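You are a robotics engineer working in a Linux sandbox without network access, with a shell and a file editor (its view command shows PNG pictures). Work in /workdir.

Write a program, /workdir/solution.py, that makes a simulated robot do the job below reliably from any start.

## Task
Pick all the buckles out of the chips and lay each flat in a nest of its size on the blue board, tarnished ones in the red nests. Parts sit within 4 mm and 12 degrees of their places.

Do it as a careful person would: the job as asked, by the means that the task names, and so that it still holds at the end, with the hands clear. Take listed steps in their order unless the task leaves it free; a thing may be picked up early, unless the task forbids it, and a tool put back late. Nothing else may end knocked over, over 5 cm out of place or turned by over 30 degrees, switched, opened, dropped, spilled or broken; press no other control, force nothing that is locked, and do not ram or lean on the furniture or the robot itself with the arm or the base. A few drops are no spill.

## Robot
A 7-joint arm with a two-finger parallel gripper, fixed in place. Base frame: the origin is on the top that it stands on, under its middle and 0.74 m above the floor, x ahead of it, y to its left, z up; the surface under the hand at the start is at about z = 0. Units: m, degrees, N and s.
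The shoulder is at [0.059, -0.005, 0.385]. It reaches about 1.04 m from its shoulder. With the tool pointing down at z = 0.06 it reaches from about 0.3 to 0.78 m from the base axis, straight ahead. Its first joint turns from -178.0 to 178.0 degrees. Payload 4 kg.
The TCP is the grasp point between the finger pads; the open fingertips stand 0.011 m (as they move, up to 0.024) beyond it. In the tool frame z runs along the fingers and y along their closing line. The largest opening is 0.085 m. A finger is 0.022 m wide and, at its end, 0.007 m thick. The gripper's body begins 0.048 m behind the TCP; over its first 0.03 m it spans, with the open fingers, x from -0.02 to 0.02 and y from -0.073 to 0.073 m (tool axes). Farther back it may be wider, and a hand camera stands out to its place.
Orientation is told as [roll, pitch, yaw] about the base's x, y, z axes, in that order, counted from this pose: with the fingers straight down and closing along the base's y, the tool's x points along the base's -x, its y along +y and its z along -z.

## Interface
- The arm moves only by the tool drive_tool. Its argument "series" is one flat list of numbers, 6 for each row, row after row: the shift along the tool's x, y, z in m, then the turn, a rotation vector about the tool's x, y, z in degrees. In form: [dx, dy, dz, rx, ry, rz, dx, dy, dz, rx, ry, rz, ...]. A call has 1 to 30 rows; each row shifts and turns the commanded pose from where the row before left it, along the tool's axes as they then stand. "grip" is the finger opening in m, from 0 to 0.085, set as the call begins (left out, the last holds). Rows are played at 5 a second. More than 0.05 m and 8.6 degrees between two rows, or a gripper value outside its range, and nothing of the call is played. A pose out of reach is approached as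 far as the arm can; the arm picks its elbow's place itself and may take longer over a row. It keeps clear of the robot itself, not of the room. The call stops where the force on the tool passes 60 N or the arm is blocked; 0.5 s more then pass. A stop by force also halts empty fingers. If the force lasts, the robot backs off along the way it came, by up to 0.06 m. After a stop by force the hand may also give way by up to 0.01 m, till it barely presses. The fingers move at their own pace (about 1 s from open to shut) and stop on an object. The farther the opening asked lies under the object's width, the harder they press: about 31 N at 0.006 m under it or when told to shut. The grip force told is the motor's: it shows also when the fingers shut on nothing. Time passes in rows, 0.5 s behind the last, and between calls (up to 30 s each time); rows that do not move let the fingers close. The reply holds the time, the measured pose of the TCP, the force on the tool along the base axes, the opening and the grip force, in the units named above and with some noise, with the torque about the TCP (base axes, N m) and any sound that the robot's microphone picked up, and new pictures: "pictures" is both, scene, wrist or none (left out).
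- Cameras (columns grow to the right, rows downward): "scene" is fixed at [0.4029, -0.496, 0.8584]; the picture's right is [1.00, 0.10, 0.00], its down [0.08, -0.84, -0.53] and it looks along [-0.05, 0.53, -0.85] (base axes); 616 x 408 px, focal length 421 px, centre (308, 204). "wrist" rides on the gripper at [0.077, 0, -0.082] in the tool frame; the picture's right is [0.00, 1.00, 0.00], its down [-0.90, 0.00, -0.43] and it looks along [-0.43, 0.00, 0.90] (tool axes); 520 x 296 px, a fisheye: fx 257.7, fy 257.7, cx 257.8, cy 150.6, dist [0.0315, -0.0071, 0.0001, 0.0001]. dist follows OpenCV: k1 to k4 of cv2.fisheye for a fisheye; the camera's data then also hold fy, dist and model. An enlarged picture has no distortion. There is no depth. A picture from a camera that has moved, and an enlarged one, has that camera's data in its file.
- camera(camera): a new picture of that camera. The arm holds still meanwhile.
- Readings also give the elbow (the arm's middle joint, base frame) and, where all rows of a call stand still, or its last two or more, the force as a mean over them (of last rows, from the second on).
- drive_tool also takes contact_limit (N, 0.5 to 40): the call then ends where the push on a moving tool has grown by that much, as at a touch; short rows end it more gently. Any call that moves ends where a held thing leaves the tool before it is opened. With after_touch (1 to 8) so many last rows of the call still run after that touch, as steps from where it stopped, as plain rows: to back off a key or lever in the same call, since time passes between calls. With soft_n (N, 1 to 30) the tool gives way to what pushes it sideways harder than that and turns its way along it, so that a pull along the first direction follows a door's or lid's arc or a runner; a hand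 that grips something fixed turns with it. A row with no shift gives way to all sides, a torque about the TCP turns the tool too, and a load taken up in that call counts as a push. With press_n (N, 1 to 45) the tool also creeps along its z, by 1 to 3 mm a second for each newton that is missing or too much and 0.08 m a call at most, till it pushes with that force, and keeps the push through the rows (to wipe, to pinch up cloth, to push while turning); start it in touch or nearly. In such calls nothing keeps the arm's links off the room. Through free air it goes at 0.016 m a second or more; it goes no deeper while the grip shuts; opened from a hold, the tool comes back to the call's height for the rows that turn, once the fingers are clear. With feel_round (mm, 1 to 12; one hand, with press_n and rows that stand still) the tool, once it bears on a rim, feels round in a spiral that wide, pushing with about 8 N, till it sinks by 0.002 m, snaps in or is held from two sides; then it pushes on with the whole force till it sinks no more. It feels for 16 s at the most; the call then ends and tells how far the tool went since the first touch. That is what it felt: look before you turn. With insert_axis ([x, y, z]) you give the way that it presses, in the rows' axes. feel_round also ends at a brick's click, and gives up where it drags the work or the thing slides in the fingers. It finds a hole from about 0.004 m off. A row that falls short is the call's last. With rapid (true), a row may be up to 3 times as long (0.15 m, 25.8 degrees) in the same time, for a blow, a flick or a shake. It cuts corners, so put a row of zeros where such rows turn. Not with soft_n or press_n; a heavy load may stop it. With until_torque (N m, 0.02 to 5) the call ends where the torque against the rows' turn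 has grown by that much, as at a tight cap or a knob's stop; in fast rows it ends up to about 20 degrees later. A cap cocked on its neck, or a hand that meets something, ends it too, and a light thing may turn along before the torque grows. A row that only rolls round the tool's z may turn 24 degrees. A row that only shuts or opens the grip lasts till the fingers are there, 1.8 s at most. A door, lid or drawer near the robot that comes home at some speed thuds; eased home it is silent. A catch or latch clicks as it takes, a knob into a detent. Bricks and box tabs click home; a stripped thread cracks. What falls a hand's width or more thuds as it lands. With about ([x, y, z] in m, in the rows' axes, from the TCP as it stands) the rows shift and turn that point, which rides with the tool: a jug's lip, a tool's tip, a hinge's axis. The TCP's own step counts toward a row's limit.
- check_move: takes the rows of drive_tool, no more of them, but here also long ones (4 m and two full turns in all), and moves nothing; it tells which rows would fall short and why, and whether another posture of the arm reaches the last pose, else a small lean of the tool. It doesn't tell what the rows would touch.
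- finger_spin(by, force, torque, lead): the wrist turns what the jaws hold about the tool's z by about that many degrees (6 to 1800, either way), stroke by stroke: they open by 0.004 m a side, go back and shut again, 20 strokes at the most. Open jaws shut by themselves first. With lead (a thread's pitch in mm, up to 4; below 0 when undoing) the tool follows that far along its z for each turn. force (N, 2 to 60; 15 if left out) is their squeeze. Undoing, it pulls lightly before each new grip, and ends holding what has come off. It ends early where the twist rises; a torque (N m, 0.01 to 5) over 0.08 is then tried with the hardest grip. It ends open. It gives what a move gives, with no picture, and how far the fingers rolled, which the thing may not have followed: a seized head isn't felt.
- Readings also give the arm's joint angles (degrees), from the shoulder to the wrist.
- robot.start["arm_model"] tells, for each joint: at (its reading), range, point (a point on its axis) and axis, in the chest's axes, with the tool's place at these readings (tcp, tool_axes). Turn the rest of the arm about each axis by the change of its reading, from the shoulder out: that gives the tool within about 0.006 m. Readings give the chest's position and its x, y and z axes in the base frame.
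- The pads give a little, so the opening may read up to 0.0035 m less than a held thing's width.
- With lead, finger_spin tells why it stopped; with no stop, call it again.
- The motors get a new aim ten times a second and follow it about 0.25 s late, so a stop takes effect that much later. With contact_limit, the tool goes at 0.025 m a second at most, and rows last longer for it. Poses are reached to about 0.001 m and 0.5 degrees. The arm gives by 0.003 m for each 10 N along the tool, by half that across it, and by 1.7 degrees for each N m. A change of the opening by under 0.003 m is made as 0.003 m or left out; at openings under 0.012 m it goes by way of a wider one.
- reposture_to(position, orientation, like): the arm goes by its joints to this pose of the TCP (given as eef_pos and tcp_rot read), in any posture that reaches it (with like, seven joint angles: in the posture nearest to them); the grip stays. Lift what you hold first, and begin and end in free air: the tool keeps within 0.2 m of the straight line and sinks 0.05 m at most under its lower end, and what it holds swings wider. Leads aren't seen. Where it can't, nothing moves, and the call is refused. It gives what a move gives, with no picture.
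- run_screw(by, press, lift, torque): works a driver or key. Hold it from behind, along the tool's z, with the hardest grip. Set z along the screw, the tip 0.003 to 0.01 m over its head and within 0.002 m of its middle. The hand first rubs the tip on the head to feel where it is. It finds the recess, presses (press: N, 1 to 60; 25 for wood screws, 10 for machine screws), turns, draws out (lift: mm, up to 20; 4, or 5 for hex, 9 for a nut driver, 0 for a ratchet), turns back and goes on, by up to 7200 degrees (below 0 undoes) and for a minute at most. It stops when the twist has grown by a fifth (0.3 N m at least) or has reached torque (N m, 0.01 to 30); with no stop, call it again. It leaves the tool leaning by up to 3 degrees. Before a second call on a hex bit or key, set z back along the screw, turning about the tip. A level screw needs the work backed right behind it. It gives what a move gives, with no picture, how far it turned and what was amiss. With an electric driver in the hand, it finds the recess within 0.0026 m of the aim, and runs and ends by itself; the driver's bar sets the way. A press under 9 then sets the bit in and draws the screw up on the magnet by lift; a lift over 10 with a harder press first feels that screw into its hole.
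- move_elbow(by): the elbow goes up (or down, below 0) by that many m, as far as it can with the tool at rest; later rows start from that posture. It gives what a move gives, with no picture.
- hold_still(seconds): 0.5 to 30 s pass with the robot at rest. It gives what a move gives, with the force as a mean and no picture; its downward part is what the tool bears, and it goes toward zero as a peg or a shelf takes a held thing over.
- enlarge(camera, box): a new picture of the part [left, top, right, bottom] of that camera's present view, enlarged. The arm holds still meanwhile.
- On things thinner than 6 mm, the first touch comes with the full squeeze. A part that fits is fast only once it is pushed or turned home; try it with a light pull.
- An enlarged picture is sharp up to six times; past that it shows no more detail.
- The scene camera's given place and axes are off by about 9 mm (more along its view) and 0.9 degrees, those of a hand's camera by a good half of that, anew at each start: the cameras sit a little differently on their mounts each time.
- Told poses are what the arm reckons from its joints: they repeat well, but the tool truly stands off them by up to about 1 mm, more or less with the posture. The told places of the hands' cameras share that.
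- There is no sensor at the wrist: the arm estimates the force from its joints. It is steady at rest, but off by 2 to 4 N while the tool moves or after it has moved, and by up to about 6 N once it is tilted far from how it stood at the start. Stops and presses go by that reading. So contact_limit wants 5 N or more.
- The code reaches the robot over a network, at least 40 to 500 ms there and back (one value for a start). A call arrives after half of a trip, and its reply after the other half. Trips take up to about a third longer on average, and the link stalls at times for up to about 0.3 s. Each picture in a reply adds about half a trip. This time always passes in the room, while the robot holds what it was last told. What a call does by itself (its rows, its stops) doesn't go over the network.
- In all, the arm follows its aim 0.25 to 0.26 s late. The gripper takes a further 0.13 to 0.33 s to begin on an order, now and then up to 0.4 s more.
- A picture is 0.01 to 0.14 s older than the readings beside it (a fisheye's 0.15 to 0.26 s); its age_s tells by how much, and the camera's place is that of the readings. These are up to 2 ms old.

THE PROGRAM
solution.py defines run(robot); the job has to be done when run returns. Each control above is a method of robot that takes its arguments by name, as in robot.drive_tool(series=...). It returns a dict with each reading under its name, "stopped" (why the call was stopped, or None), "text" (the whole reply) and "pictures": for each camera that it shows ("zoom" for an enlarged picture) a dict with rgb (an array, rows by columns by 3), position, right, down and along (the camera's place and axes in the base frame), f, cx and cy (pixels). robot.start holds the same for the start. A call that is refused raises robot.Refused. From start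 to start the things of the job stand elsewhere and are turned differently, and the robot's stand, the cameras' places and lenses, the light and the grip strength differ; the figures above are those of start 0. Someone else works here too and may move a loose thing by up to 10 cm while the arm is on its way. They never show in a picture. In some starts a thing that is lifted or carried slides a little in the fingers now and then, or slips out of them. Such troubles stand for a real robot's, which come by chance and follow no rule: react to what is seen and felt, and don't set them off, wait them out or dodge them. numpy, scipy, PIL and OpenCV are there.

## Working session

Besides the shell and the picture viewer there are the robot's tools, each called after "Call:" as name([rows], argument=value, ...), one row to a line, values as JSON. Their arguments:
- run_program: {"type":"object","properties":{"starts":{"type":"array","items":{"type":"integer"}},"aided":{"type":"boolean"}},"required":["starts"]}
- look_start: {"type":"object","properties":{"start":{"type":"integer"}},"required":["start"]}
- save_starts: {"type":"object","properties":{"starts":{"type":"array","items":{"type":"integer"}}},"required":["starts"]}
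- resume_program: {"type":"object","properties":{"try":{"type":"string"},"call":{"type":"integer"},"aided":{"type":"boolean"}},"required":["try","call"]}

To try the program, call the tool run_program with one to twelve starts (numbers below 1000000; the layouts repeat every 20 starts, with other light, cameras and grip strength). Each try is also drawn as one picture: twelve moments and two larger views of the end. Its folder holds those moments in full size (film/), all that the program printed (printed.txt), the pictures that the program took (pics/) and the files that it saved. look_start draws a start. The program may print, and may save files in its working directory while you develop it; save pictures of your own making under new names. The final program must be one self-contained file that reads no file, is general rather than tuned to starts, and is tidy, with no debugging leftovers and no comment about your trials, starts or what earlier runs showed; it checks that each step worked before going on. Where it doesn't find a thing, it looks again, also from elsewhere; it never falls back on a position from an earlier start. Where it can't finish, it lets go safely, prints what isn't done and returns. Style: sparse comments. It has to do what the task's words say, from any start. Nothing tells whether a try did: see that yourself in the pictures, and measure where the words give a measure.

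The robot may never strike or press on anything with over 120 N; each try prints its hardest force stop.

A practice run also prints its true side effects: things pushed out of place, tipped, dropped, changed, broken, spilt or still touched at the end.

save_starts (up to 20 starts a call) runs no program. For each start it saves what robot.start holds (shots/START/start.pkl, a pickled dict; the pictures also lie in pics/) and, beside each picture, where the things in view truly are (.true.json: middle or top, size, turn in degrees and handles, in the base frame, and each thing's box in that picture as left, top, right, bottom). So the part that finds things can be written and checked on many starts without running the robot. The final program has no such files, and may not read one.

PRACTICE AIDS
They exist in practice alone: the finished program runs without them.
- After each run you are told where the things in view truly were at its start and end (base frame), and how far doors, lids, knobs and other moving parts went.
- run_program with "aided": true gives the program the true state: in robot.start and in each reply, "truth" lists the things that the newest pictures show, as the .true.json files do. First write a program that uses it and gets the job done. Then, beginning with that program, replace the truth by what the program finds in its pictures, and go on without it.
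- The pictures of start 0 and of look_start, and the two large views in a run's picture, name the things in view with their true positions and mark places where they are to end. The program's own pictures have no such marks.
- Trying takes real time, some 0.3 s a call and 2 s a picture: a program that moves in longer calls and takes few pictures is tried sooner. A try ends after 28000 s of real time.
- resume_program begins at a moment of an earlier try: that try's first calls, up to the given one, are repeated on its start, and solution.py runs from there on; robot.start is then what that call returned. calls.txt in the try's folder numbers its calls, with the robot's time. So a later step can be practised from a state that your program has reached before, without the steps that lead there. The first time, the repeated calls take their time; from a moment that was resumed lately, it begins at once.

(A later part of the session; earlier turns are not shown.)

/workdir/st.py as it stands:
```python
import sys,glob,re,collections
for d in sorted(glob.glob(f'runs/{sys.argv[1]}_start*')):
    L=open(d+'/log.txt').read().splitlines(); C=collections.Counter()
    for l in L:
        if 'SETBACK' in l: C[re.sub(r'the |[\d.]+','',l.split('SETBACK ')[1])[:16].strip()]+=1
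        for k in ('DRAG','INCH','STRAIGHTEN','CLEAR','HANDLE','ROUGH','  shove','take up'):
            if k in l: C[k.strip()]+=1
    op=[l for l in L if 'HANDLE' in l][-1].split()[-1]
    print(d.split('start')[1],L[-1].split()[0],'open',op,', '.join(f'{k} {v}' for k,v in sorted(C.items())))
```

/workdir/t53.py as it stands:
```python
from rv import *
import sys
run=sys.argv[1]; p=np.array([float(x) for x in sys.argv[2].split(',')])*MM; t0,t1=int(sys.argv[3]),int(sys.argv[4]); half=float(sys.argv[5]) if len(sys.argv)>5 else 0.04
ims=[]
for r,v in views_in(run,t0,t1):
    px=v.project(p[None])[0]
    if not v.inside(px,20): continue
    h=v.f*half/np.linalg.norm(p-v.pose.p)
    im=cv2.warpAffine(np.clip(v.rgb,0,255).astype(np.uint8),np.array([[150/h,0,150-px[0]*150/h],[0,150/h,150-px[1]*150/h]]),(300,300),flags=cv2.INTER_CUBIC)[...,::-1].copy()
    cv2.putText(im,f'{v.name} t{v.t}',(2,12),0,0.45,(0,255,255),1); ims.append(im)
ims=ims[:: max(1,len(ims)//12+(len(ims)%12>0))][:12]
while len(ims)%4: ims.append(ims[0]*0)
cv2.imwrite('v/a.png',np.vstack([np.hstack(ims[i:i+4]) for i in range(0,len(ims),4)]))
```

Call:
run_program(starts=[300,301,302,303,304,305,306,307,308,309,310,311])

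```text
start 300: the program ran to its end; ended at 4454 s after 3077 calls; force stops 0; side effects: none; picture: runs/026_start300/film.png
truly, at the start (base frame, m): small buckle middle [0.479, 0.031, 0.017], turned -170.0 degrees; small buckle middle [0.417, 0.096, 0.017], turned -101.0 degrees; tarnished buckle middle [0.534, -0.007, 0.013], turned -21.0 degrees; tarnished buckle middle [0.347, -0.006, 0.012], turned -168.0 degrees; small buckle middle [0.593, -0.076, 0.017], turned -91.0 degrees; small buckle middle [0.464, -0.12, 0.013], turned 125.0 degrees; small buckle middle [0.492, -0.062, 0.017], turned 69.0 degrees; small buckle middle [0.384, 0.044, 0.016], turned 47.0 degrees; medium buckle middle [0.339, -0.098, 0.022], turned 137.0 degrees; medium buckle middle [0.465, -0.212, 0.022], turned -99.0 degrees; medium buckle middle [0.432, -0.012, 0.022], turned -68.0 degrees; medium buckle middle [0.284, -0.039, 0.022], turned -159.0 degrees; large buckle middle [0.506, -0.175, 0.023], turned 33.0 degrees; large buckle middle [0.393, -0.056, 0.023], turned 34.0 degrees; large buckle middle [0.559, -0.132, 0.023], turned 49.0 degrees; large buckle middle [0.41, -0.16, 0.023], turned 33.0 degrees
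truly, at the end (base frame, m): small buckle middle [0.174, 0.144, 0.02], turned -45.0 degrees; tarnished buckle middle [0.136, 0.107, 0.02], turned -45.0 degrees; tarnished buckle middle [0.188, 0.056, 0.02], turned -45.0 degrees; small buckle middle [0.224, 0.094, 0.02], turned -45.0 degrees; small buckle middle [0.122, 0.194, 0.02], turned -46.0 degrees; small buckle middle [0.071, 0.245, 0.02], turned -45.0 degrees; medium buckle middle [0.163, 0.236, 0.021], turned -45.0 degrees; medium buckle middle [0.113, 0.287, 0.021], turned -45.0 degrees; medium buckle middle [0.214, 0.185, 0.021], turned -45.0 degrees; medium buckle middle [0.265, 0.134, 0.021], turned -45.0 degrees; large buckle middle [0.315, 0.183, 0.021], turned -45.0 degrees; large buckle middle [0.264, 0.233, 0.021], turned -45.0 degrees; large buckle middle [0.213, 0.285, 0.021], turned -45.0 degrees; large buckle middle [0.161, 0.336, 0.021], turned -45.0 degrees; leaflet middle [0.416, 0.316, 0.133], turned -43.0 degrees
TIME LIMIT

start 301: the program ran to its end; ended at 1985 s after 1336 calls; force stops 0; side effects: none; picture: runs/026_start301/film.png
truly, at the start (base frame, m): small buckle middle [0.549, 0.034, 0.017], turned -170.0 degrees; small buckle middle [0.488, 0.096, 0.017], turned -101.0 degrees; tarnished buckle middle [0.6, -0.012, 0.012], turned -22.0 degrees; tarnished buckle middle [0.388, 0.015, 0.016], turned -160.0 degrees; small buckle middle [0.664, -0.076, 0.017], turned -91.0 degrees; small buckle middle [0.524, -0.102, 0.016], turned 121.0 degrees; small buckle middle [0.587, -0.081, 0.012], turned 81.0 degrees; small buckle middle [0.447, 0.046, 0.016], turned 33.0 degrees; medium buckle middle [0.409, -0.098, 0.022], turned 137.0 degrees;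 medium buckle middle [0.539, -0.209, 0.022], turned -101.0 degrees; medium buckle middle [0.503, -0.012, 0.022], turned -68.0 degrees; medium buckle middle [0.355, -0.039, 0.022], turned -159.0 degrees; large buckle middle [0.581, -0.173, 0.023], turned 31.0 degrees; large buckle middle [0.464, -0.056, 0.023], turned 34.0 degrees; large buckle middle [0.63, -0.132, 0.023], turned 49.0 degrees; large buckle middle [0.48, -0.16, 0.023], turned 32.0 degrees
truly, at the end (base frame, m): small buckle middle [0.295, 0.093, 0.02], turned -45.0 degrees; small buckle middle [0.193, 0.194, 0.02], turned -45.0 degrees; tarnished buckle middle [0.258, 0.056, 0.02], turned -45.0 degrees; tarnished buckle middle [0.208, 0.107, 0.02], turned -45.0 degrees; small buckle middle [0.244, 0.144, 0.02], turned -45.0 degrees; small buckle middle [0.157, 0.158, 0.02], turned -45.0 degrees; small buckle middle [0.142, 0.245, 0.02], turned -45.0 degrees; medium buckle middle [0.285, 0.185, 0.021], turned -45.0 degrees; medium buckle middle [0.183, 0.287, 0.021], turned -44.0 degrees; medium buckle middle [0.235, 0.235, 0.021], turned -45.0 degrees; medium buckle middle [0.335, 0.134, 0.021], turned -45.0 degrees; large buckle middle [0.385, 0.183, 0.021], turned -46.0 degrees; large buckle middle [0.284, 0.286, 0.021], turned -45.0 degrees; large buckle middle [0.334, 0.234, 0.021], turned -45.0 degrees; leaflet middle [0.565, 0.245, 0.133], turned -43.0 degrees

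start 302: the program ran to its end; ended at 5167 s after 3470 calls; force stops 1, the hardest at 60 N; side effects: none; picture: runs/026_start302/film.png
truly, at the start (base frame, m): small buckle middle [0.441, 0.145, 0.017], turned -168.0 degrees; small buckle middle [0.382, 0.202, 0.017], turned -101.0 degrees; tarnished buckle middle [0.5, 0.079, 0.017], turned -23.0 degrees; tarnished buckle middle [0.309, 0.115, 0.013], turned -169.0 degrees; small buckle middle [0.551, 0.034, 0.017], turned -83.0 degrees; small buckle middle [0.409, -0.004, 0.017], turned 112.0 degrees; small buckle middle [0.456, 0.044, 0.017], turned 69.0 degrees; small buckle middle [0.336, 0.163, 0.017], turned 43.0 degrees; medium buckle middle [0.303, 0.008, 0.022], turned 137.0 degrees; medium buckle middle [0.433, -0.103, 0.022], turned -101.0 degrees; medium buckle middle [0.404, 0.09, 0.022], turned -70.0 degrees; medium buckle middle [0.249, 0.067, 0.022], turned -159.0 degrees; large buckle middle [0.475, -0.067, 0.023], turned 31.0 degrees; large buckle middle [0.358, 0.05, 0.023], turned 34.0 degrees; large buckle middle [0.524, -0.026, 0.023], turned 49.0 degrees; large buckle middle [0.374, -0.054, 0.023], turned 32.0 degrees
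truly, at the end (base frame, m): small buckle middle [0.189, 0.199, 0.02], turned -45.0 degrees; small buckle middle [0.05, 0.264, 0.02], turned -45.0 degrees; tarnished buckle middle [0.152, 0.162, 0.02], turned -45.0 degrees; small buckle middle [0.138, 0.25, 0.02], turned -45.0 degrees; small buckle middle [0.087, 0.301, 0.02], turned -45.0 degrees; small buckle middle [0.036, 0.351, 0.02], turned -45.0 degrees; small buckle middle [-0.001, 0.315, 0.022], turned -113.0 degrees; medium buckle middle [0.23, 0.24, 0.021], turned -45.0 degrees; medium buckle middle [0.128, 0.342, 0.021], turned -45.0 degrees; medium buckle middle [0.077, 0.392, 0.021], turned -45.0 degrees; medium buckle middle [0.179, 0.291, 0.021], turned -45.0 degrees; large buckle middle [0.279, 0.289, 0.021], turned -45.0 degrees; large buckle middle [0.228, 0.34, 0.021], turned -45.0 degrees; large buckle middle [0.126, 0.442, 0.021], turned -45.0 degrees; large buckle middle [0.177, 0.39, 0.021], turned -45.0 degrees
TIME LIMIT

start 303: the program ran to its end; ended at 3708 s after 2620 calls; force stops 0; side effects: none; picture: runs/026_start303/film.png
truly, at the start (base frame, m): small buckle middle [0.419, 0.37, 0.014], turned -133.0 degrees; small buckle middle [0.327, 0.363, 0.017], turned -56.0 degrees; tarnished buckle middle [0.498, 0.367, 0.017], turned 27.0 degrees; tarnished buckle middle [0.311, 0.234, 0.014], turned -107.0 degrees; small buckle middle [0.568, 0.363, 0.017], turned -49.0 degrees; small buckle middle [0.492, 0.237, 0.017], turned 157.0 degrees; small buckle middle [0.492, 0.308, 0.017], turned 117.0 degrees; small buckle middle [0.332, 0.304, 0.017], turned 81.0 degrees; medium buckle middle [0.409, 0.17, 0.022], turned -178.0 degrees; medium buckle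 middle [0.579, 0.183, 0.022], turned -56.0 degrees; medium buckle middle [0.414, 0.297, 0.022], turned -23.0 degrees; medium buckle middle [0.329, 0.176, 0.022], turned -109.0 degrees; large buckle middle [0.583, 0.239, 0.023], turned 76.0 degrees; large buckle middle [0.418, 0.239, 0.023], turned 79.0 degrees; large buckle middle [0.589, 0.302, 0.023], turned 94.0 degrees; large buckle middle [0.503, 0.177, 0.023], turned 77.0 degrees
truly, at the end (base frame, m): small buckle middle [-0.024, 0.223, 0.02], turned 0.0 degrees; tarnished buckle middle [0.193, 0.171, 0.02], turned 0.0 degrees; tarnished buckle middle [0.121, 0.171, 0.02], turned 0.0 degrees; small buckle middle [0.121, 0.224, 0.02], turned 0.0 degrees; small buckle middle [0.049, 0.224, 0.02], turned -1.0 degrees; small buckle middle [0.193, 0.224, 0.02], turned 0.0 degrees; medium buckle middle [0.193, 0.282, 0.021], turned 1.0 degrees; medium buckle middle [0.049, 0.282, 0.021], turned 0.0 degrees; medium buckle middle [0.121, 0.282, 0.021], turned 1.0 degrees; medium buckle middle [-0.023, 0.282, 0.021], turned 0.0 degrees; large buckle middle [0.049, 0.352, 0.021], turned 0.0 degrees; large buckle middle [0.194, 0.352, 0.021], turned -1.0 degrees; large buckle middle [-0.023, 0.352, 0.021], turned 0.0 degrees; large buckle middle [0.122, 0.352, 0.021], turned 0.0 degrees; leaflet middle [0.258, 0.527, 0.133], turned 0.0 degrees

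start 304: the program ran to its end; ended at 1967 s after 1405 calls; force stops 0; side effects: none; picture: runs/026_start304/film.png
truly, at the start (base frame, m): small buckle middle [0.476, 0.111, 0.017], turned -168.0 degrees; small buckle middle [0.414, 0.164, 0.017], turned -101.0 degrees; tarnished buckle middle [0.526, 0.057, 0.013], turned -48.0 degrees; tarnished buckle middle [0.332, 0.071, 0.017], turned -161.0 degrees; small buckle middle [0.593, -0.005, 0.017], turned -91.0 degrees; small buckle middle [0.466, -0.052, 0.012], turned 109.0 degrees; small buckle middle [0.498, -0.011, 0.013], turned 62.0 degrees; small buckle middle [0.363, 0.113, 0.012], turned 31.0 degrees; medium buckle middle [0.339, -0.027, 0.022], turned 137.0 degrees; medium buckle middle [0.468, -0.143, 0.022], turned -96.0 degrees; medium buckle middle [0.432, 0.059, 0.022], turned -68.0 degrees; medium buckle middle [0.284, 0.032, 0.022], turned -159.0 degrees; large buckle middle [0.507, -0.104, 0.023], turned 36.0 degrees; large buckle middle [0.393, 0.015, 0.023], turned 34.0 degrees; large buckle middle [0.559, -0.061, 0.023], turned 49.0 degrees; large buckle middle [0.41, -0.089, 0.023], turned 32.0 degrees
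truly, at the end (base frame, m): small buckle middle [0.123, 0.266, 0.02], turned -45.0 degrees; small buckle middle [0.072, 0.317, 0.02], turned -45.0 degrees; tarnished buckle middle [0.136, 0.177, 0.02], turned -45.0 degrees; tarnished buckle middle [0.188, 0.127, 0.02], turned -45.0 degrees; small buckle middle [0.035, 0.28, 0.02], turned -45.0 degrees; small buckle middle [0.224, 0.163, 0.02], turned -45.0 degrees; small buckle middle [0.086, 0.229, 0.02], turned -45.0 degrees; small buckle middle [0.174, 0.214, 0.02], turned -45.0 degrees; medium buckle middle [0.214, 0.255, 0.021], turned -44.0 degrees; medium buckle middle [0.112, 0.357, 0.021], turned -46.0 degrees; medium buckle middle [0.164, 0.306, 0.021], turned -45.0 degrees; medium buckle middle [0.265, 0.205, 0.021], turned -45.0 degrees; large buckle middle [0.315, 0.253, 0.021], turned -45.0 degrees; large buckle middle [0.264, 0.305, 0.021], turned -45.0 degrees; large buckle middle [0.214, 0.356, 0.021], turned -45.0 degrees; large buckle middle [0.162, 0.406, 0.021], turned -45.0 degrees

start 305: the program ran to its end; ended at 1731 s after 1279 calls; force stops 0; side effects: none; picture: runs/026_start305/film.png
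truly, at the start (base frame, m): small buckle middle [0.479, 0.106, 0.017], turned -171.0 degrees; small buckle middle [0.417, 0.167, 0.017], turned -101.0 degrees; tarnished buckle middle [0.551, 0.034, 0.012], turned -14.0 degrees; tarnished buckle middle [0.342, 0.092, 0.013], turned -162.0 degrees; small buckle middle [0.593, -0.005, 0.017], turned -91.0 degrees; small buckle middle [0.451, -0.034, 0.017], turned 117.0 degrees; small buckle middle [0.494, 0.006, 0.017], turned 68.0 degrees; small buckle middle [0.376, 0.127, 0.017], turned 40.0 degrees; medium buckle middle [0.339, -0.027, 0.022], turned 137.0 degrees; medium buckle middle [0.468, -0.138, 0.022], turned -101.0 degrees; medium buckle middle [0.432, 0.059, 0.022], turned -68.0 degrees; medium buckle middle [0.284, 0.032, 0.022], turned -159.0 degrees; large buckle middle [0.51, -0.102, 0.023], turned 31.0 degrees; large buckle middle [0.393, 0.015, 0.023], turned 34.0 degrees; large buckle middle [0.559, -0.061, 0.023], turned 49.0 degrees; large buckle middle [0.41, -0.089, 0.023], turned 32.0 degrees
truly, at the end (base frame, m): small buckle middle [0.072, 0.316, 0.02], turned -45.0 degrees; small buckle middle [0.122, 0.266, 0.02], turned -45.0 degrees; tarnished buckle middle [0.136, 0.177, 0.02], turned -45.0 degrees; tarnished buckle middle [0.187, 0.127, 0.02], turned -45.0 degrees; small buckle middle [0.173, 0.215, 0.02], turned -45.0 degrees; small buckle middle [0.225, 0.163, 0.02], turned -45.0 degrees; small buckle middle [0.035, 0.279, 0.02], turned -45.0 degrees; small buckle middle [0.085, 0.229, 0.02], turned -46.0 degrees; medium buckle middle [0.214, 0.256, 0.021], turned -45.0 degrees; medium buckle middle [0.113, 0.358, 0.021], turned -45.0 degrees; medium buckle middle [0.164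, 0.306, 0.021], turned -45.0 degrees; medium buckle middle [0.266, 0.205, 0.021], turned -45.0 degrees; large buckle middle [0.213, 0.355, 0.021], turned -45.0 degrees; large buckle middle [0.314, 0.254, 0.021], turned -45.0 degrees; large buckle middle [0.161, 0.406, 0.021], turned -45.0 degrees; large buckle middle [0.263, 0.305, 0.021], turned -45.0 degrees

start 306: the program ran to its end; ended at 2268 s after 1696 calls; force stops 0; side effects: none; picture: runs/026_start306/film.png
truly, at the start (base frame, m): small buckle middle [0.409, 0.362, 0.017], turned -125.0 degrees; small buckle middle [0.327, 0.363, 0.017], turned -56.0 degrees; tarnished buckle middle [0.472, 0.36, 0.006], turned 17.0 degrees; tarnished buckle middle [0.321, 0.24, 0.016], turned -121.0 degrees; small buckle middle [0.587, 0.366, 0.013], turned -50.0 degrees; small buckle middle [0.482, 0.239, 0.015], turned 148.0 degrees; small buckle middle [0.506, 0.301, 0.016], turned 101.0 degrees; small buckle middle [0.334, 0.304, 0.017], turned 88.0 degrees; medium buckle middle [0.409, 0.17, 0.022], turned -178.0 degrees; medium buckle middle [0.579, 0.183, 0.022], turned -56.0 degrees; medium buckle middle [0.414, 0.297, 0.022], turned -23.0 degrees; medium buckle middle [0.328, 0.173, 0.022], turned -114.0 degrees; large buckle middle [0.583, 0.239, 0.023], turned 76.0 degrees; large buckle middle [0.418, 0.239, 0.023], turned 79.0 degrees; large buckle middle [0.589, 0.302, 0.023], turned 94.0 degrees; large buckle middle [0.503, 0.177, 0.023], turned 77.0 degrees
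truly, at the end (base frame, m): tarnished buckle middle [0.121, 0.172, 0.02], turned -2.0 degrees; tarnished buckle middle [0.193, 0.172, 0.02], turned 0.0 degrees; small buckle middle [0.121, 0.224, 0.02], turned 0.0 degrees; small buckle middle [0.193, 0.224, 0.02], turned 0.0 degrees; medium buckle middle [0.194, 0.282, 0.021], turned 0.0 degrees; medium buckle middle [0.049, 0.282, 0.021], turned 0.0 degrees; medium buckle middle [0.121, 0.282, 0.021], turned 0.0 degrees; large buckle middle [0.193, 0.352, 0.021], turned 0.0 degrees; large buckle middle [0.121, 0.353, 0.021], turned 0.0 degrees; leaflet middle [0.254, 0.522, 0.133], turned 2.0 degrees

start 307: the program ran to its end; ended at 3329 s after 2415 calls; force stops 0; side effects: none; picture: runs/026_start307/film.png
truly, at the start (base frame, m): small buckle middle [0.474, 0.109, 0.017], turned -170.0 degrees; small buckle middle [0.417, 0.167, 0.017], turned -101.0 degrees; tarnished buckle middle [0.538, 0.047, 0.017], turned -25.0 degrees; tarnished buckle middle [0.333, 0.07, 0.017], turned 174.0 degrees; small buckle middle [0.602, -0.016, 0.012], turned -102.0 degrees; small buckle middle [0.445, -0.039, 0.017], turned 112.0 degrees; small buckle middle [0.502, 0.001, 0.016], turned 64.0 degrees; small buckle middle [0.357, 0.122, 0.011], turned 46.0 degrees; medium buckle middle [0.339, -0.027, 0.022], turned 137.0 degrees; medium buckle middle [0.468, -0.138, 0.022], turned -101.0 degrees; medium buckle middle [0.432, 0.059, 0.022], turned -68.0 degrees; medium buckle middle [0.284, 0.032, 0.022], turned -159.0 degrees; large buckle middle [0.51, -0.102, 0.023], turned 31.0 degrees; large buckle middle [0.393, 0.015, 0.023], turned 34.0 degrees; large buckle middle [0.559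, -0.061, 0.023], turned 49.0 degrees; large buckle middle [0.41, -0.089, 0.023], turned 33.0 degrees
truly, at the end (base frame, m): small buckle middle [0.122, 0.265, 0.02], turned -45.0 degrees; small buckle middle [0.071, 0.316, 0.02], turned -45.0 degrees; tarnished buckle middle [0.136, 0.177, 0.02], turned -45.0 degrees; tarnished buckle middle [0.188, 0.126, 0.02], turned -46.0 degrees; small buckle middle [0.225, 0.164, 0.02], turned -45.0 degrees; small buckle middle [0.035, 0.28, 0.02], turned -44.0 degrees; small buckle middle [0.485, 0.008, 0.021], turned 60.0 degrees; small buckle middle [0.173, 0.215, 0.02], turned -45.0 degrees; medium buckle middle [0.214, 0.256, 0.021], turned -45.0 degrees; medium buckle middle [0.112, 0.357, 0.021], turned -45.0 degrees; medium buckle middle [0.164, 0.306, 0.021], turned -45.0 degrees; medium buckle middle [0.265, 0.205, 0.021], turned -45.0 degrees; large buckle middle [0.315, 0.254, 0.021], turned -44.0 degrees; large buckle middle [0.264, 0.305, 0.021], turned -45.0 degrees; large buckle middle [0.162, 0.407, 0.021], turned -45.0 degrees; large buckle middle [0.213, 0.355, 0.021], turned -45.0 degrees
Not done: no buckle is seated in these nests: small

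start 308: the program ran to its end; ended at 2078 s after 1378 calls; force stops 0; side effects: none; picture: runs/026_start308/film.png
truly, at the start (base frame, m): small buckle middle [0.545, 0.038, 0.017], turned -170.0 degrees; small buckle middle [0.492, 0.085, 0.015], turned -113.0 degrees; tarnished buckle middle [0.611, -0.03, 0.017], turned -17.0 degrees; tarnished buckle middle [0.398, 0.017, 0.016], turned -157.0 degrees; small buckle middle [0.673, -0.087, 0.012], turned -92.0 degrees; small buckle middle [0.515, -0.11, 0.017], turned 112.0 degrees; small buckle middle [0.559, -0.064, 0.017], turned 60.0 degrees; small buckle middle [0.438, 0.044, 0.012], turned 72.0 degrees; medium buckle middle [0.413, -0.103, 0.022], turned 138.0 degrees; medium buckle middle [0.539, -0.209, 0.022], turned -101.0 degrees; medium buckle middle [0.503, -0.012, 0.022], turned -68.0 degrees; medium buckle middle [0.355, -0.039, 0.022], turned -159.0 degrees; large buckle middle [0.581, -0.173, 0.023], turned 31.0 degrees; large buckle middle [0.464, -0.056, 0.023], turned 34.0 degrees; large buckle middle [0.63, -0.132, 0.023], turned 49.0 degrees; large buckle middle [0.48, -0.16, 0.023], turned 33.0 degrees
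truly, at the end (base frame, m): small buckle middle [0.295, 0.093, 0.02], turned -45.0 degrees; small buckle middle [0.244, 0.144, 0.02], turned -45.0 degrees; tarnished buckle middle [0.207, 0.106, 0.02], turned -45.0 degrees; tarnished buckle middle [0.259, 0.056, 0.02], turned -45.0 degrees; small buckle middle [0.105, 0.208, 0.02], turned -45.0 degrees; small buckle middle [0.194, 0.194, 0.02], turned -45.0 degrees; small buckle middle [0.141, 0.246, 0.02], turned -45.0 degrees; small buckle middle [0.156, 0.158, 0.02], turned -45.0 degrees; medium buckle middle [0.234, 0.235, 0.021], turned -45.0 degrees; medium buckle middle [0.335, 0.133, 0.021], turned -45.0 degrees; medium buckle middle [0.183, 0.286, 0.021], turned -44.0 degrees; medium buckle middle [0.285, 0.185, 0.021], turned -45.0 degrees; large buckle middle [0.385, 0.183, 0.021], turned -45.0 degrees; large buckle middle [0.334, 0.234, 0.021], turned -45.0 degrees; large buckle middle [0.232, 0.336, 0.021], turned -45.0 degrees; large buckle middle [0.283, 0.284, 0.021], turned -45.0 degrees

start 309: the program ran to its end; ended at 4595 s after 3386 calls; force stops 0; side effects: pick stained2 is still touched; picture: runs/026_start309/film.png
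truly, at the start (base frame, m): small buckle middle [0.477, 0.04, 0.017], turned -172.0 degrees; small buckle middle [0.415, 0.091, 0.017], turned -99.0 degrees; tarnished buckle middle [0.538, -0.009, 0.015], turned -20.0 degrees; tarnished buckle middle [0.336, 0.009, 0.017], turned -163.0 degrees; small buckle middle [0.593, -0.076, 0.017], turned -91.0 degrees; small buckle middle [0.445, -0.11, 0.017], turned 112.0 degrees; small buckle middle [0.507, -0.067, 0.016], turned 70.0 degrees; small buckle middle [0.37, 0.064, 0.016], turned 44.0 degrees; medium buckle middle [0.339, -0.098, 0.022], turned 137.0 degrees; medium buckle middle [0.468, -0.209, 0.022], turned -101.0 degrees; medium buckle middle [0.432, -0.012, 0.022], turned -68.0 degrees; medium buckle middle [0.284, -0.039, 0.022], turned -159.0 degrees; large buckle middle [0.51, -0.173, 0.023], turned 31.0 degrees; large buckle middle [0.393, -0.056, 0.023], turned 34.0 degrees; large buckle middle [0.559, -0.132, 0.023], turned 49.0 degrees; large buckle middle [0.41, -0.16, 0.023], turned 33.0 degrees
truly, at the end (base frame, m): small buckle middle [0.173, 0.144, 0.02], turned -45.0 degrees; tarnished buckle middle [0.377, -0.158, 0.068], turned -167.0 degrees; small buckle middle [0.224, 0.093, 0.02], turned -45.0 degrees; small buckle middle [0.071, 0.244, 0.02], turned -45.0 degrees; medium buckle middle [0.215, 0.185, 0.021], turned -45.0 degrees; medium buckle middle [0.163, 0.235, 0.021], turned -46.0 degrees; medium buckle middle [0.266, 0.134, 0.021], turned -45.0 degrees; large buckle middle [0.213, 0.285, 0.021], turned -45.0 degrees; large buckle middle [0.264, 0.235, 0.021], turned -45.0 degrees; large buckle middle [0.315, 0.183, 0.021], turned -45.0 degrees; leaflet middle [0.49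, 0.264, 0.133], turned -45.0 degrees
TIME LIMIT

start 310: the program ran to its end; ended at 2045 s after 1330 calls; force stops 0; side effects: pressed on wallx- with the arm or base; picture: runs/026_start310/film.png
truly, at the start (base frame, m): small buckle middle [0.545, 0.038, 0.017], turned -170.0 degrees; small buckle middle [0.489, 0.096, 0.017], turned -95.0 degrees; tarnished buckle middle [0.605, -0.019, 0.017], turned -31.0 degrees; tarnished buckle middle [0.406, 0.008, 0.017], turned -151.0 degrees; small buckle middle [0.682, -0.089, 0.012], turned -90.0 degrees; small buckle middle [0.532, -0.122, 0.013], turned 111.0 degrees; small buckle middle [0.573, -0.083, 0.013], turned 76.0 degrees; small buckle middle [0.444, 0.059, 0.017], turned 32.0 degrees; medium buckle middle [0.415, -0.102, 0.022], turned 129.0 degrees; medium buckle middle [0.539, -0.209, 0.022], turned -101.0 degrees; medium buckle middle [0.503, -0.011, 0.022], turned -67.0 degrees; medium buckle middle [0.355, -0.039, 0.022], turned -159.0 degrees; large buckle middle [0.581, -0.173, 0.023], turned 31.0 degrees; large buckle middle [0.464, -0.056, 0.023], turned 34.0 degrees; large buckle middle [0.63, -0.132, 0.023], turned 49.0 degrees; large buckle middle [0.48, -0.16, 0.023], turned 33.0 degrees
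truly, at the end (base frame, m): small buckle middle [0.193, 0.194, 0.02], turned -45.0 degrees; small buckle middle [0.142, 0.246, 0.02], turned -45.0 degrees; tarnished buckle middle [0.207, 0.106, 0.02], turned -45.0 degrees; tarnished buckle middle [0.258, 0.056, 0.02], turned -45.0 degrees; small buckle middle [0.105, 0.209, 0.02], turned -45.0 degrees; small buckle middle [0.244, 0.143, 0.02], turned -44.0 degrees; small buckle middle [0.157, 0.158, 0.02], turned -45.0 degrees; small buckle middle [0.295, 0.093, 0.02], turned -45.0 degrees; medium buckle middle [0.336, 0.133, 0.021], turned -45.0 degrees; medium buckle middle [0.235, 0.236, 0.021], turned -45.0 degrees; medium buckle middle [0.285, 0.184, 0.021], turned -45.0 degrees; large buckle middle [0.334, 0.234, 0.021], turned -44.0 degrees; large buckle middle [0.386, 0.183, 0.021], turned -45.0 degrees; large buckle middle [0.232, 0.336, 0.021], turned -45.0 degrees; large buckle middle [0.283, 0.285, 0.021], turned -45.0 degrees; leaflet middle [0.561, 0.264, 0.133], turned -45.0 degrees

start 311: the program ran to its end; ended at 1555 s after 1169 calls; force stops 0; side effects: none; picture: runs/026_start311/film.png
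truly, at the start (base frame, m): small buckle middle [0.545, 0.038, 0.017], turned -170.0 degrees; small buckle middle [0.487, 0.095, 0.017], turned -97.0 degrees; tarnished buckle middle [0.613, -0.024, 0.017], turned -16.0 degrees; tarnished buckle middle [0.403, 0.0, 0.017], turned -161.0 degrees; small buckle middle [0.657, -0.072, 0.017], turned -92.0 degrees; small buckle middle [0.537, -0.119, 0.013], turned 118.0 degrees; small buckle middle [0.576, -0.072, 0.016], turned 77.0 degrees; small buckle middle [0.45, 0.04, 0.016], turned 29.0 degrees; medium buckle middle [0.409, -0.098, 0.022], turned 137.0 degrees; medium buckle middle [0.536, -0.215, 0.022], turned -102.0 degrees; medium buckle middle [0.503, -0.012, 0.022], turned -68.0 degrees; medium buckle middle [0.355, -0.039, 0.022], turned -159.0 degrees; large buckle middle [0.578, -0.179, 0.023], turned 30.0 degrees; large buckle middle [0.464, -0.056, 0.023], turned 34.0 degrees; large buckle middle [0.63, -0.132, 0.023], turned 49.0 degrees; large buckle middle [0.48, -0.16, 0.023], turned 33.0 degrees
truly, at the end (base frame, m): small buckle middle [0.294, 0.093, 0.02], turned -45.0 degrees; small buckle middle [0.141, 0.246, 0.02], turned -45.0 degrees; tarnished buckle middle [0.258, 0.057, 0.02], turned -45.0 degrees; tarnished buckle middle [0.208, 0.106, 0.02], turned -45.0 degrees; small buckle middle [0.244, 0.143, 0.02], turned -45.0 degrees; small buckle middle [0.157, 0.158, 0.02], turned -45.0 degrees; small buckle middle [0.193, 0.194, 0.02], turned -45.0 degrees; medium buckle middle [0.284, 0.184, 0.021], turned -45.0 degrees; medium buckle middle [0.184, 0.287, 0.021], turned -45.0 degrees; medium buckle middle [0.234, 0.235, 0.021], turned -45.0 degrees; medium buckle middle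 [0.336, 0.133, 0.021], turned -45.0 degrees; large buckle middle [0.233, 0.336, 0.021], turned -45.0 degrees; large buckle middle [0.385, 0.184, 0.021], turned -45.0 degrees; large buckle middle [0.283, 0.285, 0.021], turned -45.0 degrees; large buckle middle [0.334, 0.234, 0.021], turned -45.0 degrees; leaflet middle [0.549, 0.263, 0.133], turned -43.0 degrees
```

```bash
cd /workdir; python3 st.py 026; python3 hs.py 026_start300 0 6000 | cut -c1-140 | awk '$1>1500' | head -120
```

```text
300 5204 open 1 CLEAR 19, DRAG 6, HANDLE 91, INCH 3, ROUGH 3, STRAIGHTEN 4, buckle has to be 5, fingers missed 11, no place to look 7, shove 6, stopped in row : 12
301 2401 open 1 CLEAR 1, DRAG 3, HANDLE 49, ROUGH 1, STRAIGHTEN 4, arm fell short 1, buckle has to be 3, fingers missed 3, stopped in row : 1
302 5204 open 1 CLEAR 2, DRAG 18, HANDLE 154, INCH 4, ROUGH 64, STRAIGHTEN 3, again stopped in 1, buckle has to be 18, fingers missed 65, stopped in row : 11, take up 1
303 4469 open 1 CLEAR 12, DRAG 4, HANDLE 84, INCH 3, ROUGH 3, STRAIGHTEN 3, arm fell short 1, buckle has to be 4, fingers missed 8, no place to look 1, shove 10, stopped in row : 2, take up 3
304 2688 open 1 CLEAR 6, HANDLE 44, INCH 3, STRAIGHTEN 4, fingers missed 2, take up 2
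305 2041 open 1 CLEAR 4, HANDLE 43, STRAIGHTEN 2, fingers missed 1, stopped in row : 1, take up 1
306 3234 open 1 CLEAR 3, DRAG 4, HANDLE 63, STRAIGHTEN 2, arm fell short 1, buckle has to be 4, fingers missed 3, no place to look 1, shove 10, stopped in row : 1, take up 1
307 4283 open 1 CLEAR 22, DRAG 14, HANDLE 66, ROUGH 3, STRAIGHTEN 10, arm fell short 1, buckle has to be 14, fingers missed 8, take up 1
308 2367 open 1 CLEAR 2, DRAG 5, HANDLE 52, ROUGH 5, STRAIGHTEN 3, buckle has to be 5, fingers missed 7, take up 1
309 5202 open 1 CLEAR 68, DRAG 1, HANDLE 88, INCH 3, STRAIGHTEN 13, shove 7, stopped in row : 1, take up 35
310 2301 open 1 CLEAR 1, DRAG 3, HANDLE 49, ROUGH 1, buckle has to be 3, fingers missed 3, stopped in row : 3
311 1764 open 1 CLEAR 3, HANDLE 41, STRAIGHTEN 1
1537 smal [163 190 20] t24 s.90 c.00 T- G(180,25,b3.2) 33/33 h0.0 21N set
1574 smal [369 -374 2] t0 s.90 c.00 T- ok G(39,51,b1.5) 37/38 h0.1 21N place
1639 smal [121 194 20] t1 s.84 c.00 T-
1648 smal [477 30 16] t4 s.85 c.00 T- G(270,18,b3.5) 28/28 h0.2 10N shed set
1702 smal [270 -276 2] t0 s.87 c.00 T- ok G(141,39,b1.3) 38/38 h0.2 21N LOST
1750 smal [263 -269 2] t180 s0.42 c.00 T-
1766 smal [320 -256 2] t0 s.91 c.00 T- ok G(141,39,b1.3) 37/38 h1.1 20N LOST
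1800 smal [314 -252 2] t0 s.90 c.00 T- ok G(141,39,b1.3) 37/38 h0.5 20N LOST
1836 smal [312 -246 2] t0 s.90 c.00 T- ok G(141,39,b1.3) 37/38 h0.0 21N LOST
1924 smal [465 -124 12] t32 s.55 c.22 T- G(0,62,b2.1) 33/33 h-0.8 8N shed set
1983 smal [270 -276 2] t0 s.91 c.00 T- ok G(141,39,b1.3) 35/38 h0.2 0N 
2012 smal [272 -273 2] t0 s.91 c.00 T- ok G(141,39,b1.3) 37/38 h0.0 21N LOST
2051 smal [400 -43 14] t28 s.76 c.02 T- drag -6 -6 0 
2085 tarn [347 -6 13] t29 s.57 c.08 T- drag 6 6 0 
2114 smal [396 -42 14] t30 s.75 c.02 T- R(135,0,b5.0) 44/38 h2.7 1N 
2133 tarn [348 -6 12] t28 s.64 c.02 T- R(315,0,b2.7) 42/36 h2.8 0N 
2156 smal [396 -42 15] t31 s.84 c.00 T- R(225,0,b4.0) 39/33 h14.0 0N 
2177 tarn [346 -9 13] t30 s.35 c.06 T- G(180,14,b1.1) 32/33 h0.3 5N LOST
2220 tarn [346 -8 14] t28 s.73 c.00 T- G(90,-14,b3.6) 26/28 h3.3 4N 
2259 tarn [344 -14 15] t28 s.72 c.00 T- G(90,-26,b3.8) 25/28 h0.9 1N 
2286 tarn [344 -16 15] t26 s.75 c.00 T- G(180,-15,b3.2) 39/33 h6.9 0N 
2322 smal [396 -42 15] t30 s.76 c.02 T- drag -8 0 0 
2357 tarn [345 -16 14] t26 s.76 c.00 T- drag 6 6 0 
2391 smal [396 -37 15] t33 s.65 c.03 T- G(0,25,b3.1) 30/33 h0.1 0N 
2434 tarn [348 -16 13] t24 s.76 c.00 T- G(180,-20,b3.0) 31/33 h1.5 0N 
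2467 smal [397 -39 15] t30 s.62 c.02 T- drag -6 6 0 
2491 tarn [367 3 19] t16 s.70 c.00 T- G(90,-5,b3.8) 25/28 h1.0 0N 
2523 smal [369 -1 19] t12 s.89 c.00 T- G(90,-9,b3.6) 28/28 h-0.5 11N shed set
2573 smal [221 -227 2] t0 s.89 c.00 T- ok G(141,39,b1.3) 37/38 h0.3 20N place
2628 smal [54 228 26] t1 s.90 c.00 T- shove
2668 smal [55 229 26] t2 s.83 c.00 T- INCH shove
2702 smal [54 227 26] t0 s.80 c.00 T- shove
2731 smal [51 225 26] t2 s.81 c.00 T- INCH shove
2771 smal [44 218 25] t16 s.77 c.00 T- shove
2803 smal [37 212 24] t11 s.76 c.00 T- shove
2832 smal [34 209 20] t0 s.79 c.00 T-
2843 smal [376 -44 17] t50 s0.07 c.27 T-
2860 tarn [348 -17 13] t21 s.72 c.00 T- G(270,50,b4.2) 28/28 h-0.6 11N shed set
2928 tarn [370 -375 2] t0 s.63 c.00 T- str ok G(90,35,b2.5) 28/28 h0.3 25N LOST
2988 tarn [294 -319 2] t0 s.63 c.00 T- ok G(90,62,b2.3) 28/28 h-0.2 23N set
3051 tarn [356 -378 2] t0 s.64 c.00 T- ok G(90,35,b2.5) 28/28 h-0.9 24N place
3120 tarn [186 55 20] t0 s.87 c.00 T- S1 S1
3193 CLEAR [-98 176 4] 14x7 chip True no place to look from
3242 CLEAR [ 7 559 4] 13x3 chip True
3315 survey 1
3356 smal [114 187 20] t7 s.37 c.00 T- str S1
3415 CLEAR [ 82 127 4] 13x2 chip True
3419 tarn [526 -35 15] t10 s.45 c.00 T- G(90,9,b3.5) 28/28 h1.1 12N shed set
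3473 tarn [368 -375 2] t0 s.63 c.00 T- str ok G(90,62,b2.3) 28/28 h-0.2 24N set
3526 tarn [300 -259 2] t0 s.74 c.00 T- ok G(39,43,b1.4) 37/38 h-0.1 21N LOST
3565 tarn [201 -59 2] t180 s.62 c.00 T- G(0,30,b1.9) 33/33 h0.9 22N set
3603 tarn [319 -326 2] t0 s.62 c.00 T- ok G(90,62,b2.3) 28/28 h-0.2 25N set
3664 tarn [224 -235 2] t0 s.73 c.00 T- ok G(39,43,b1.4) 37/38 h0.5 21N place
3702 tarn [136 106 20] t0 s.88 c.00 T- S1 S2
3780 CLEAR [-97 176 4] 14x6 chip True no place to look from
3850 CLEAR [ 11 564 4] 8x4 chip True
3861 CLEAR [ 53 606 4] 11x4 chip True
3950 survey 2
3950 smal [536 -226 22] t72 s.04 c.08 T-
3959 smal [615 -87 12] t39 s0.04 c.35 T- S1 S3 S1
4043 CLEAR [-123 185 4] 13x4 chip True S1 str INCH drag -60 0 0
4207 CLEAR [ 13 567 4] 11x5 chip True no place to look from
4242 CLEAR [ 32 585 4] 13x5 chip True no place to look from
4261 CLEAR [ 47 601 4] 28x5 chip False no place to look from
4275 CLEAR [161 93 4] 14x3 chip True
4325 CLEAR [-94 181 4] 18x8 chip True
4483 survey 0
4512 smal [108 280 19] t69 s.21 c.00 T-
4553 smal [118 174 10] t8 s.01 c.00 T- S1 S2 S1
4665 CLEAR [-124 185 4] 13x5 chip True
4706 CLEAR [ 12 566 4] 6x5 chip True no place to look from
4733 CLEAR [ 31 584 4] 14x5 chip True no place to look from
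4752 CLEAR [ 935 -206 4] 22x2 chip True
4815 survey 0
4875 CLEAR [-98 175 4] 17x6 chip True
4951 CLEAR [810 103 4] 16x3 chip True
5081 survey 2
5081 smal [501 -226 16] t74 s0.04 c.55 T-
5089 smal [616 -87 12] t39 s0.03 c.35 T- S1 S1
5197 CLEAR [-124 184 4] 16x5 chip True
```

```bash
cd /workdir; python3 hs.py 026_start300 0 1540 | cut -c1-130 | grep "smal\|tarn\|surv"; awk '$1>=1836 && $1<=1925 || $1>=2012 && $1<=2052' runs/026_start300/log.txt | grep -v "elbow\|option" | cut -c1-190 | sed -e 's/\[-\?[0-9.]*, -\?[0-9.]*, -\?[0-9.]*\] h/h/' | grep -v "    at" ; awk '$1>=1836 && $1<=1925 || $1>=2012 && $1<=2052' runs/026_start300/log.txt | grep "left the tool\|slipped" | cut -c1-200
```

```text
116 survey 15
1018 smal [416 96 17] t1 s.75 c.00 T- G(90,-0,b3.5) 28/28 h0.5 10N shed set
1105 smal [248 -199 2] t0 s.92 c.00 T- ok G(90,35,b2.5) 28/28 h0.5 25N place
1154 smal [172 143 20] t0 s.94 c.00 T-
1158 smal [592 -76 17] t2 s.79 c.00 T- G(90,13,b3.4) 28/28 h-1.0 11N shed set
1219 smal [248 -198 2] t0 s.90 c.00 T- ok G(90,35,b2.5) 28/28 h-0.4 21N place
1266 smal [224 93 20] t0 s.92 c.00 T-
1270 smal [379 53 15] t29 s.56 c.09 T- G(270,44,b3.5) 28/28 h-0.2 11N shed set
1334 smal [268 -277 2] t0 s.90 c.00 T- ok G(90,40,b2.1) 28/28 h0.5 23N place
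1416 smal [71 245 20] t0 s.96 c.00 T-
1421 smal [490 -62 17] t1 s.80 c.00 T- G(90,15,b3.3) 28/28 h-0.0 10N shed set
1485 smal [369 -374 2] t0 s.90 c.00 T- ok G(39,51,b1.5) 37/38 h-0.3 20N LOST
1537 smal 
1836 HANDLE <small [ 312.  -245.3    0.3] yaw -108.9 tilt 5.2 s 0.92 c 0.00 b 0.01> open 4
1841   seen <small [ 312.1 -245.8    2. ] yaw -109.0 tilt 0.1 s 0.90 c 0.00 b 0.01> guessed 0.9 
1845   side up 0.86 down 0.69
1845   examined <small [ 312.2 -245.8    2.9] yaw -109.1 tilt 0.4 s 0.85 c 0.00 b 0.01> things 0 clean True
1848   grip <grip h 141 lean 39 along 0.0 sink 2.0 bite 1.3 span 1.1> for [-108.  -94.]
1850   again <small [ 312.  -245.5    2.2] yaw -108.9 tilt 0.9 s 0.90 c 0.00 b 0.01>
1861   closed 37.1 of 37.8 high 0.0 20.9
1870 SOUND ['heard: thud']
1870 SETBACK stopped in row 5: the held thing left the tool; the commanded pose is now the measured one
1924 HANDLE <small [ 462.1 -118.3   15.5] yaw 122.5 tilt 36.2 s 0.45 c 0.19 b -0.02> open 4
2012 HANDLE <small [ 270.4 -276.3    2. ] yaw 90.0 tilt 0.0 s 0.47 c 0.00 b 0.01> open 4
2016   seen <small [ 271.6 -273.4    2. ] yaw 93.2 tilt 0.1 s 0.91 c 0.00 b 0.01> guessed 0.91 
2020   side up 0.87 down 0.69
2020   examined <small [ 271.4 -273.     3.2] yaw 93.1 tilt 0.9 s 0.84 c 0.00 b 0.01> things 0 clean True
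2023   grip <grip h 141 lean 39 along 0.0 sink 2.0 bite 1.3 span 1.1> for [-108.  -94.]
2024   again <small [ 272.1 -273.3    2.2] yaw 93.2 tilt 0.3 s 0.91 c 0.00 b 0.01>
2036   closed 37.1 of 37.8 high 0.0 20.7
2046 SETBACK stopped in row 3: the held thing left the tool; the commanded pose is now the measured one
2051 HANDLE <small [399.2 -42.6  12.7] yaw -142.0 tilt 29.3 s 0.71 c 0.00 b 0.01> open 4
1870     at [0.1368 0.1662 0.1727] [0.1, 25.9, 86.7] h 12 q [  87   31   18  131   -3   44 -161] F [-0.8, -1.7, 0.4] w 0.0309 0.0 e [-18.5  41.1 -19.1] stopped in row 5: the held thing left the tool; 
1870 SETBACK stopped in row 5: the held thing left the tool; the commanded pose is now the measured one
2046     at [ 0.3666 -0.0534  0.1307] [-3.5, -9.8, -30.4] h 332 q [  7  31  13 139  20   3 132] F [-0.4, -0.8, 1.4] w 0.0303 0.2 e [-13.8  19.4  10.6] stopped in row 3: the held thing left the tool; t
2046 SETBACK stopped in row 3: the held thing left the tool; the commanded pose is now the measured one
```

View /workdir/runs/026_start300/film.png

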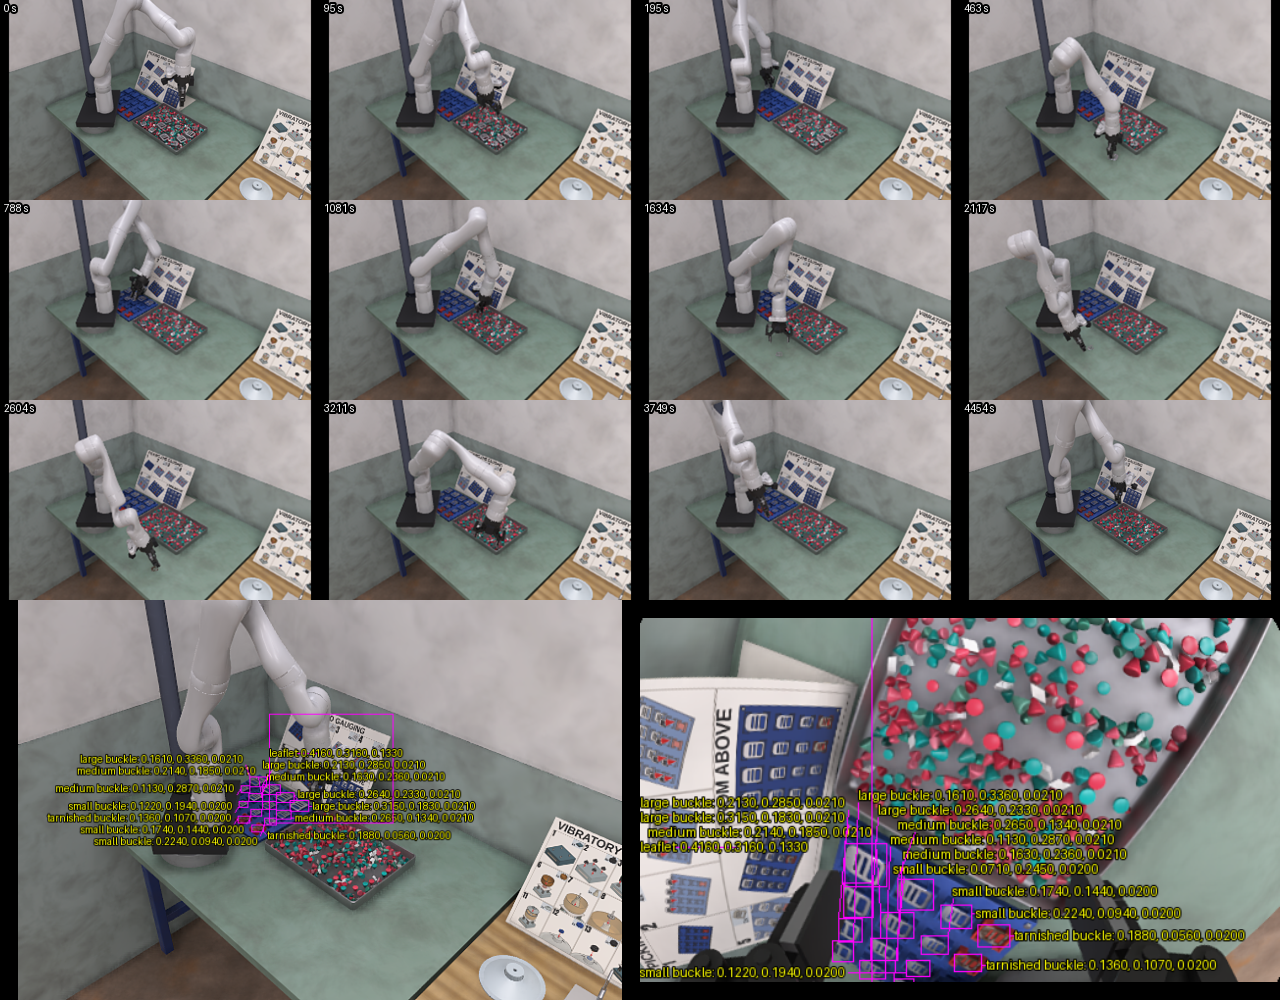

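```bash
cd /workdir; awk '$1>=1861 && $1<=1872' runs/026_start300/log.txt | cut -c1-130; python3 t53.py 026_start300 60,170,10 1870 5200 0.11
```

```text
1861     at [ 0.3167 -0.2417  0.0249] [0.1, 39.1, 32.1] h 50 q [ -10   64   12  104   28   42 -156] F [1.1, -0.5, 1.5] w 0.0371 20
1861   closed 37.1 of 37.8 high 0.0 20.9
1862     at [ 0.3165 -0.2416  0.0603] [0.0, 39.1, 32.1] h 50 q [ -10   59   12  106   27   45 -154] F [0.2, -1.1, 0.1] w 0.0371 20
1869     at [0.2024 0.0853 0.1915] [-2.6, 32.9, 81.8] h 24 q [  74   30   20  134   10   46 -160] F [0.3, -1.6, 1.3] w 0.0371 20.6
1870     at [0.1368 0.1662 0.1727] [0.1, 25.9, 86.7] h 12 q [  87   31   18  131   -3   44 -161] F [-0.8, -1.7, 0.4] w 0.0309 0.0 
1870 SOUND ['heard: thud']
1870 SETBACK stopped in row 5: the held thing left the tool; the commanded pose is now the measured one
1872     at [0.1868 0.2339 0.2457] [-0.1, 25.5, 56.7] h -3 q [  80   28   27  112  -11   68 -169] F [-2.5, -1.2, 1.4] w 0.0853 0.0
```

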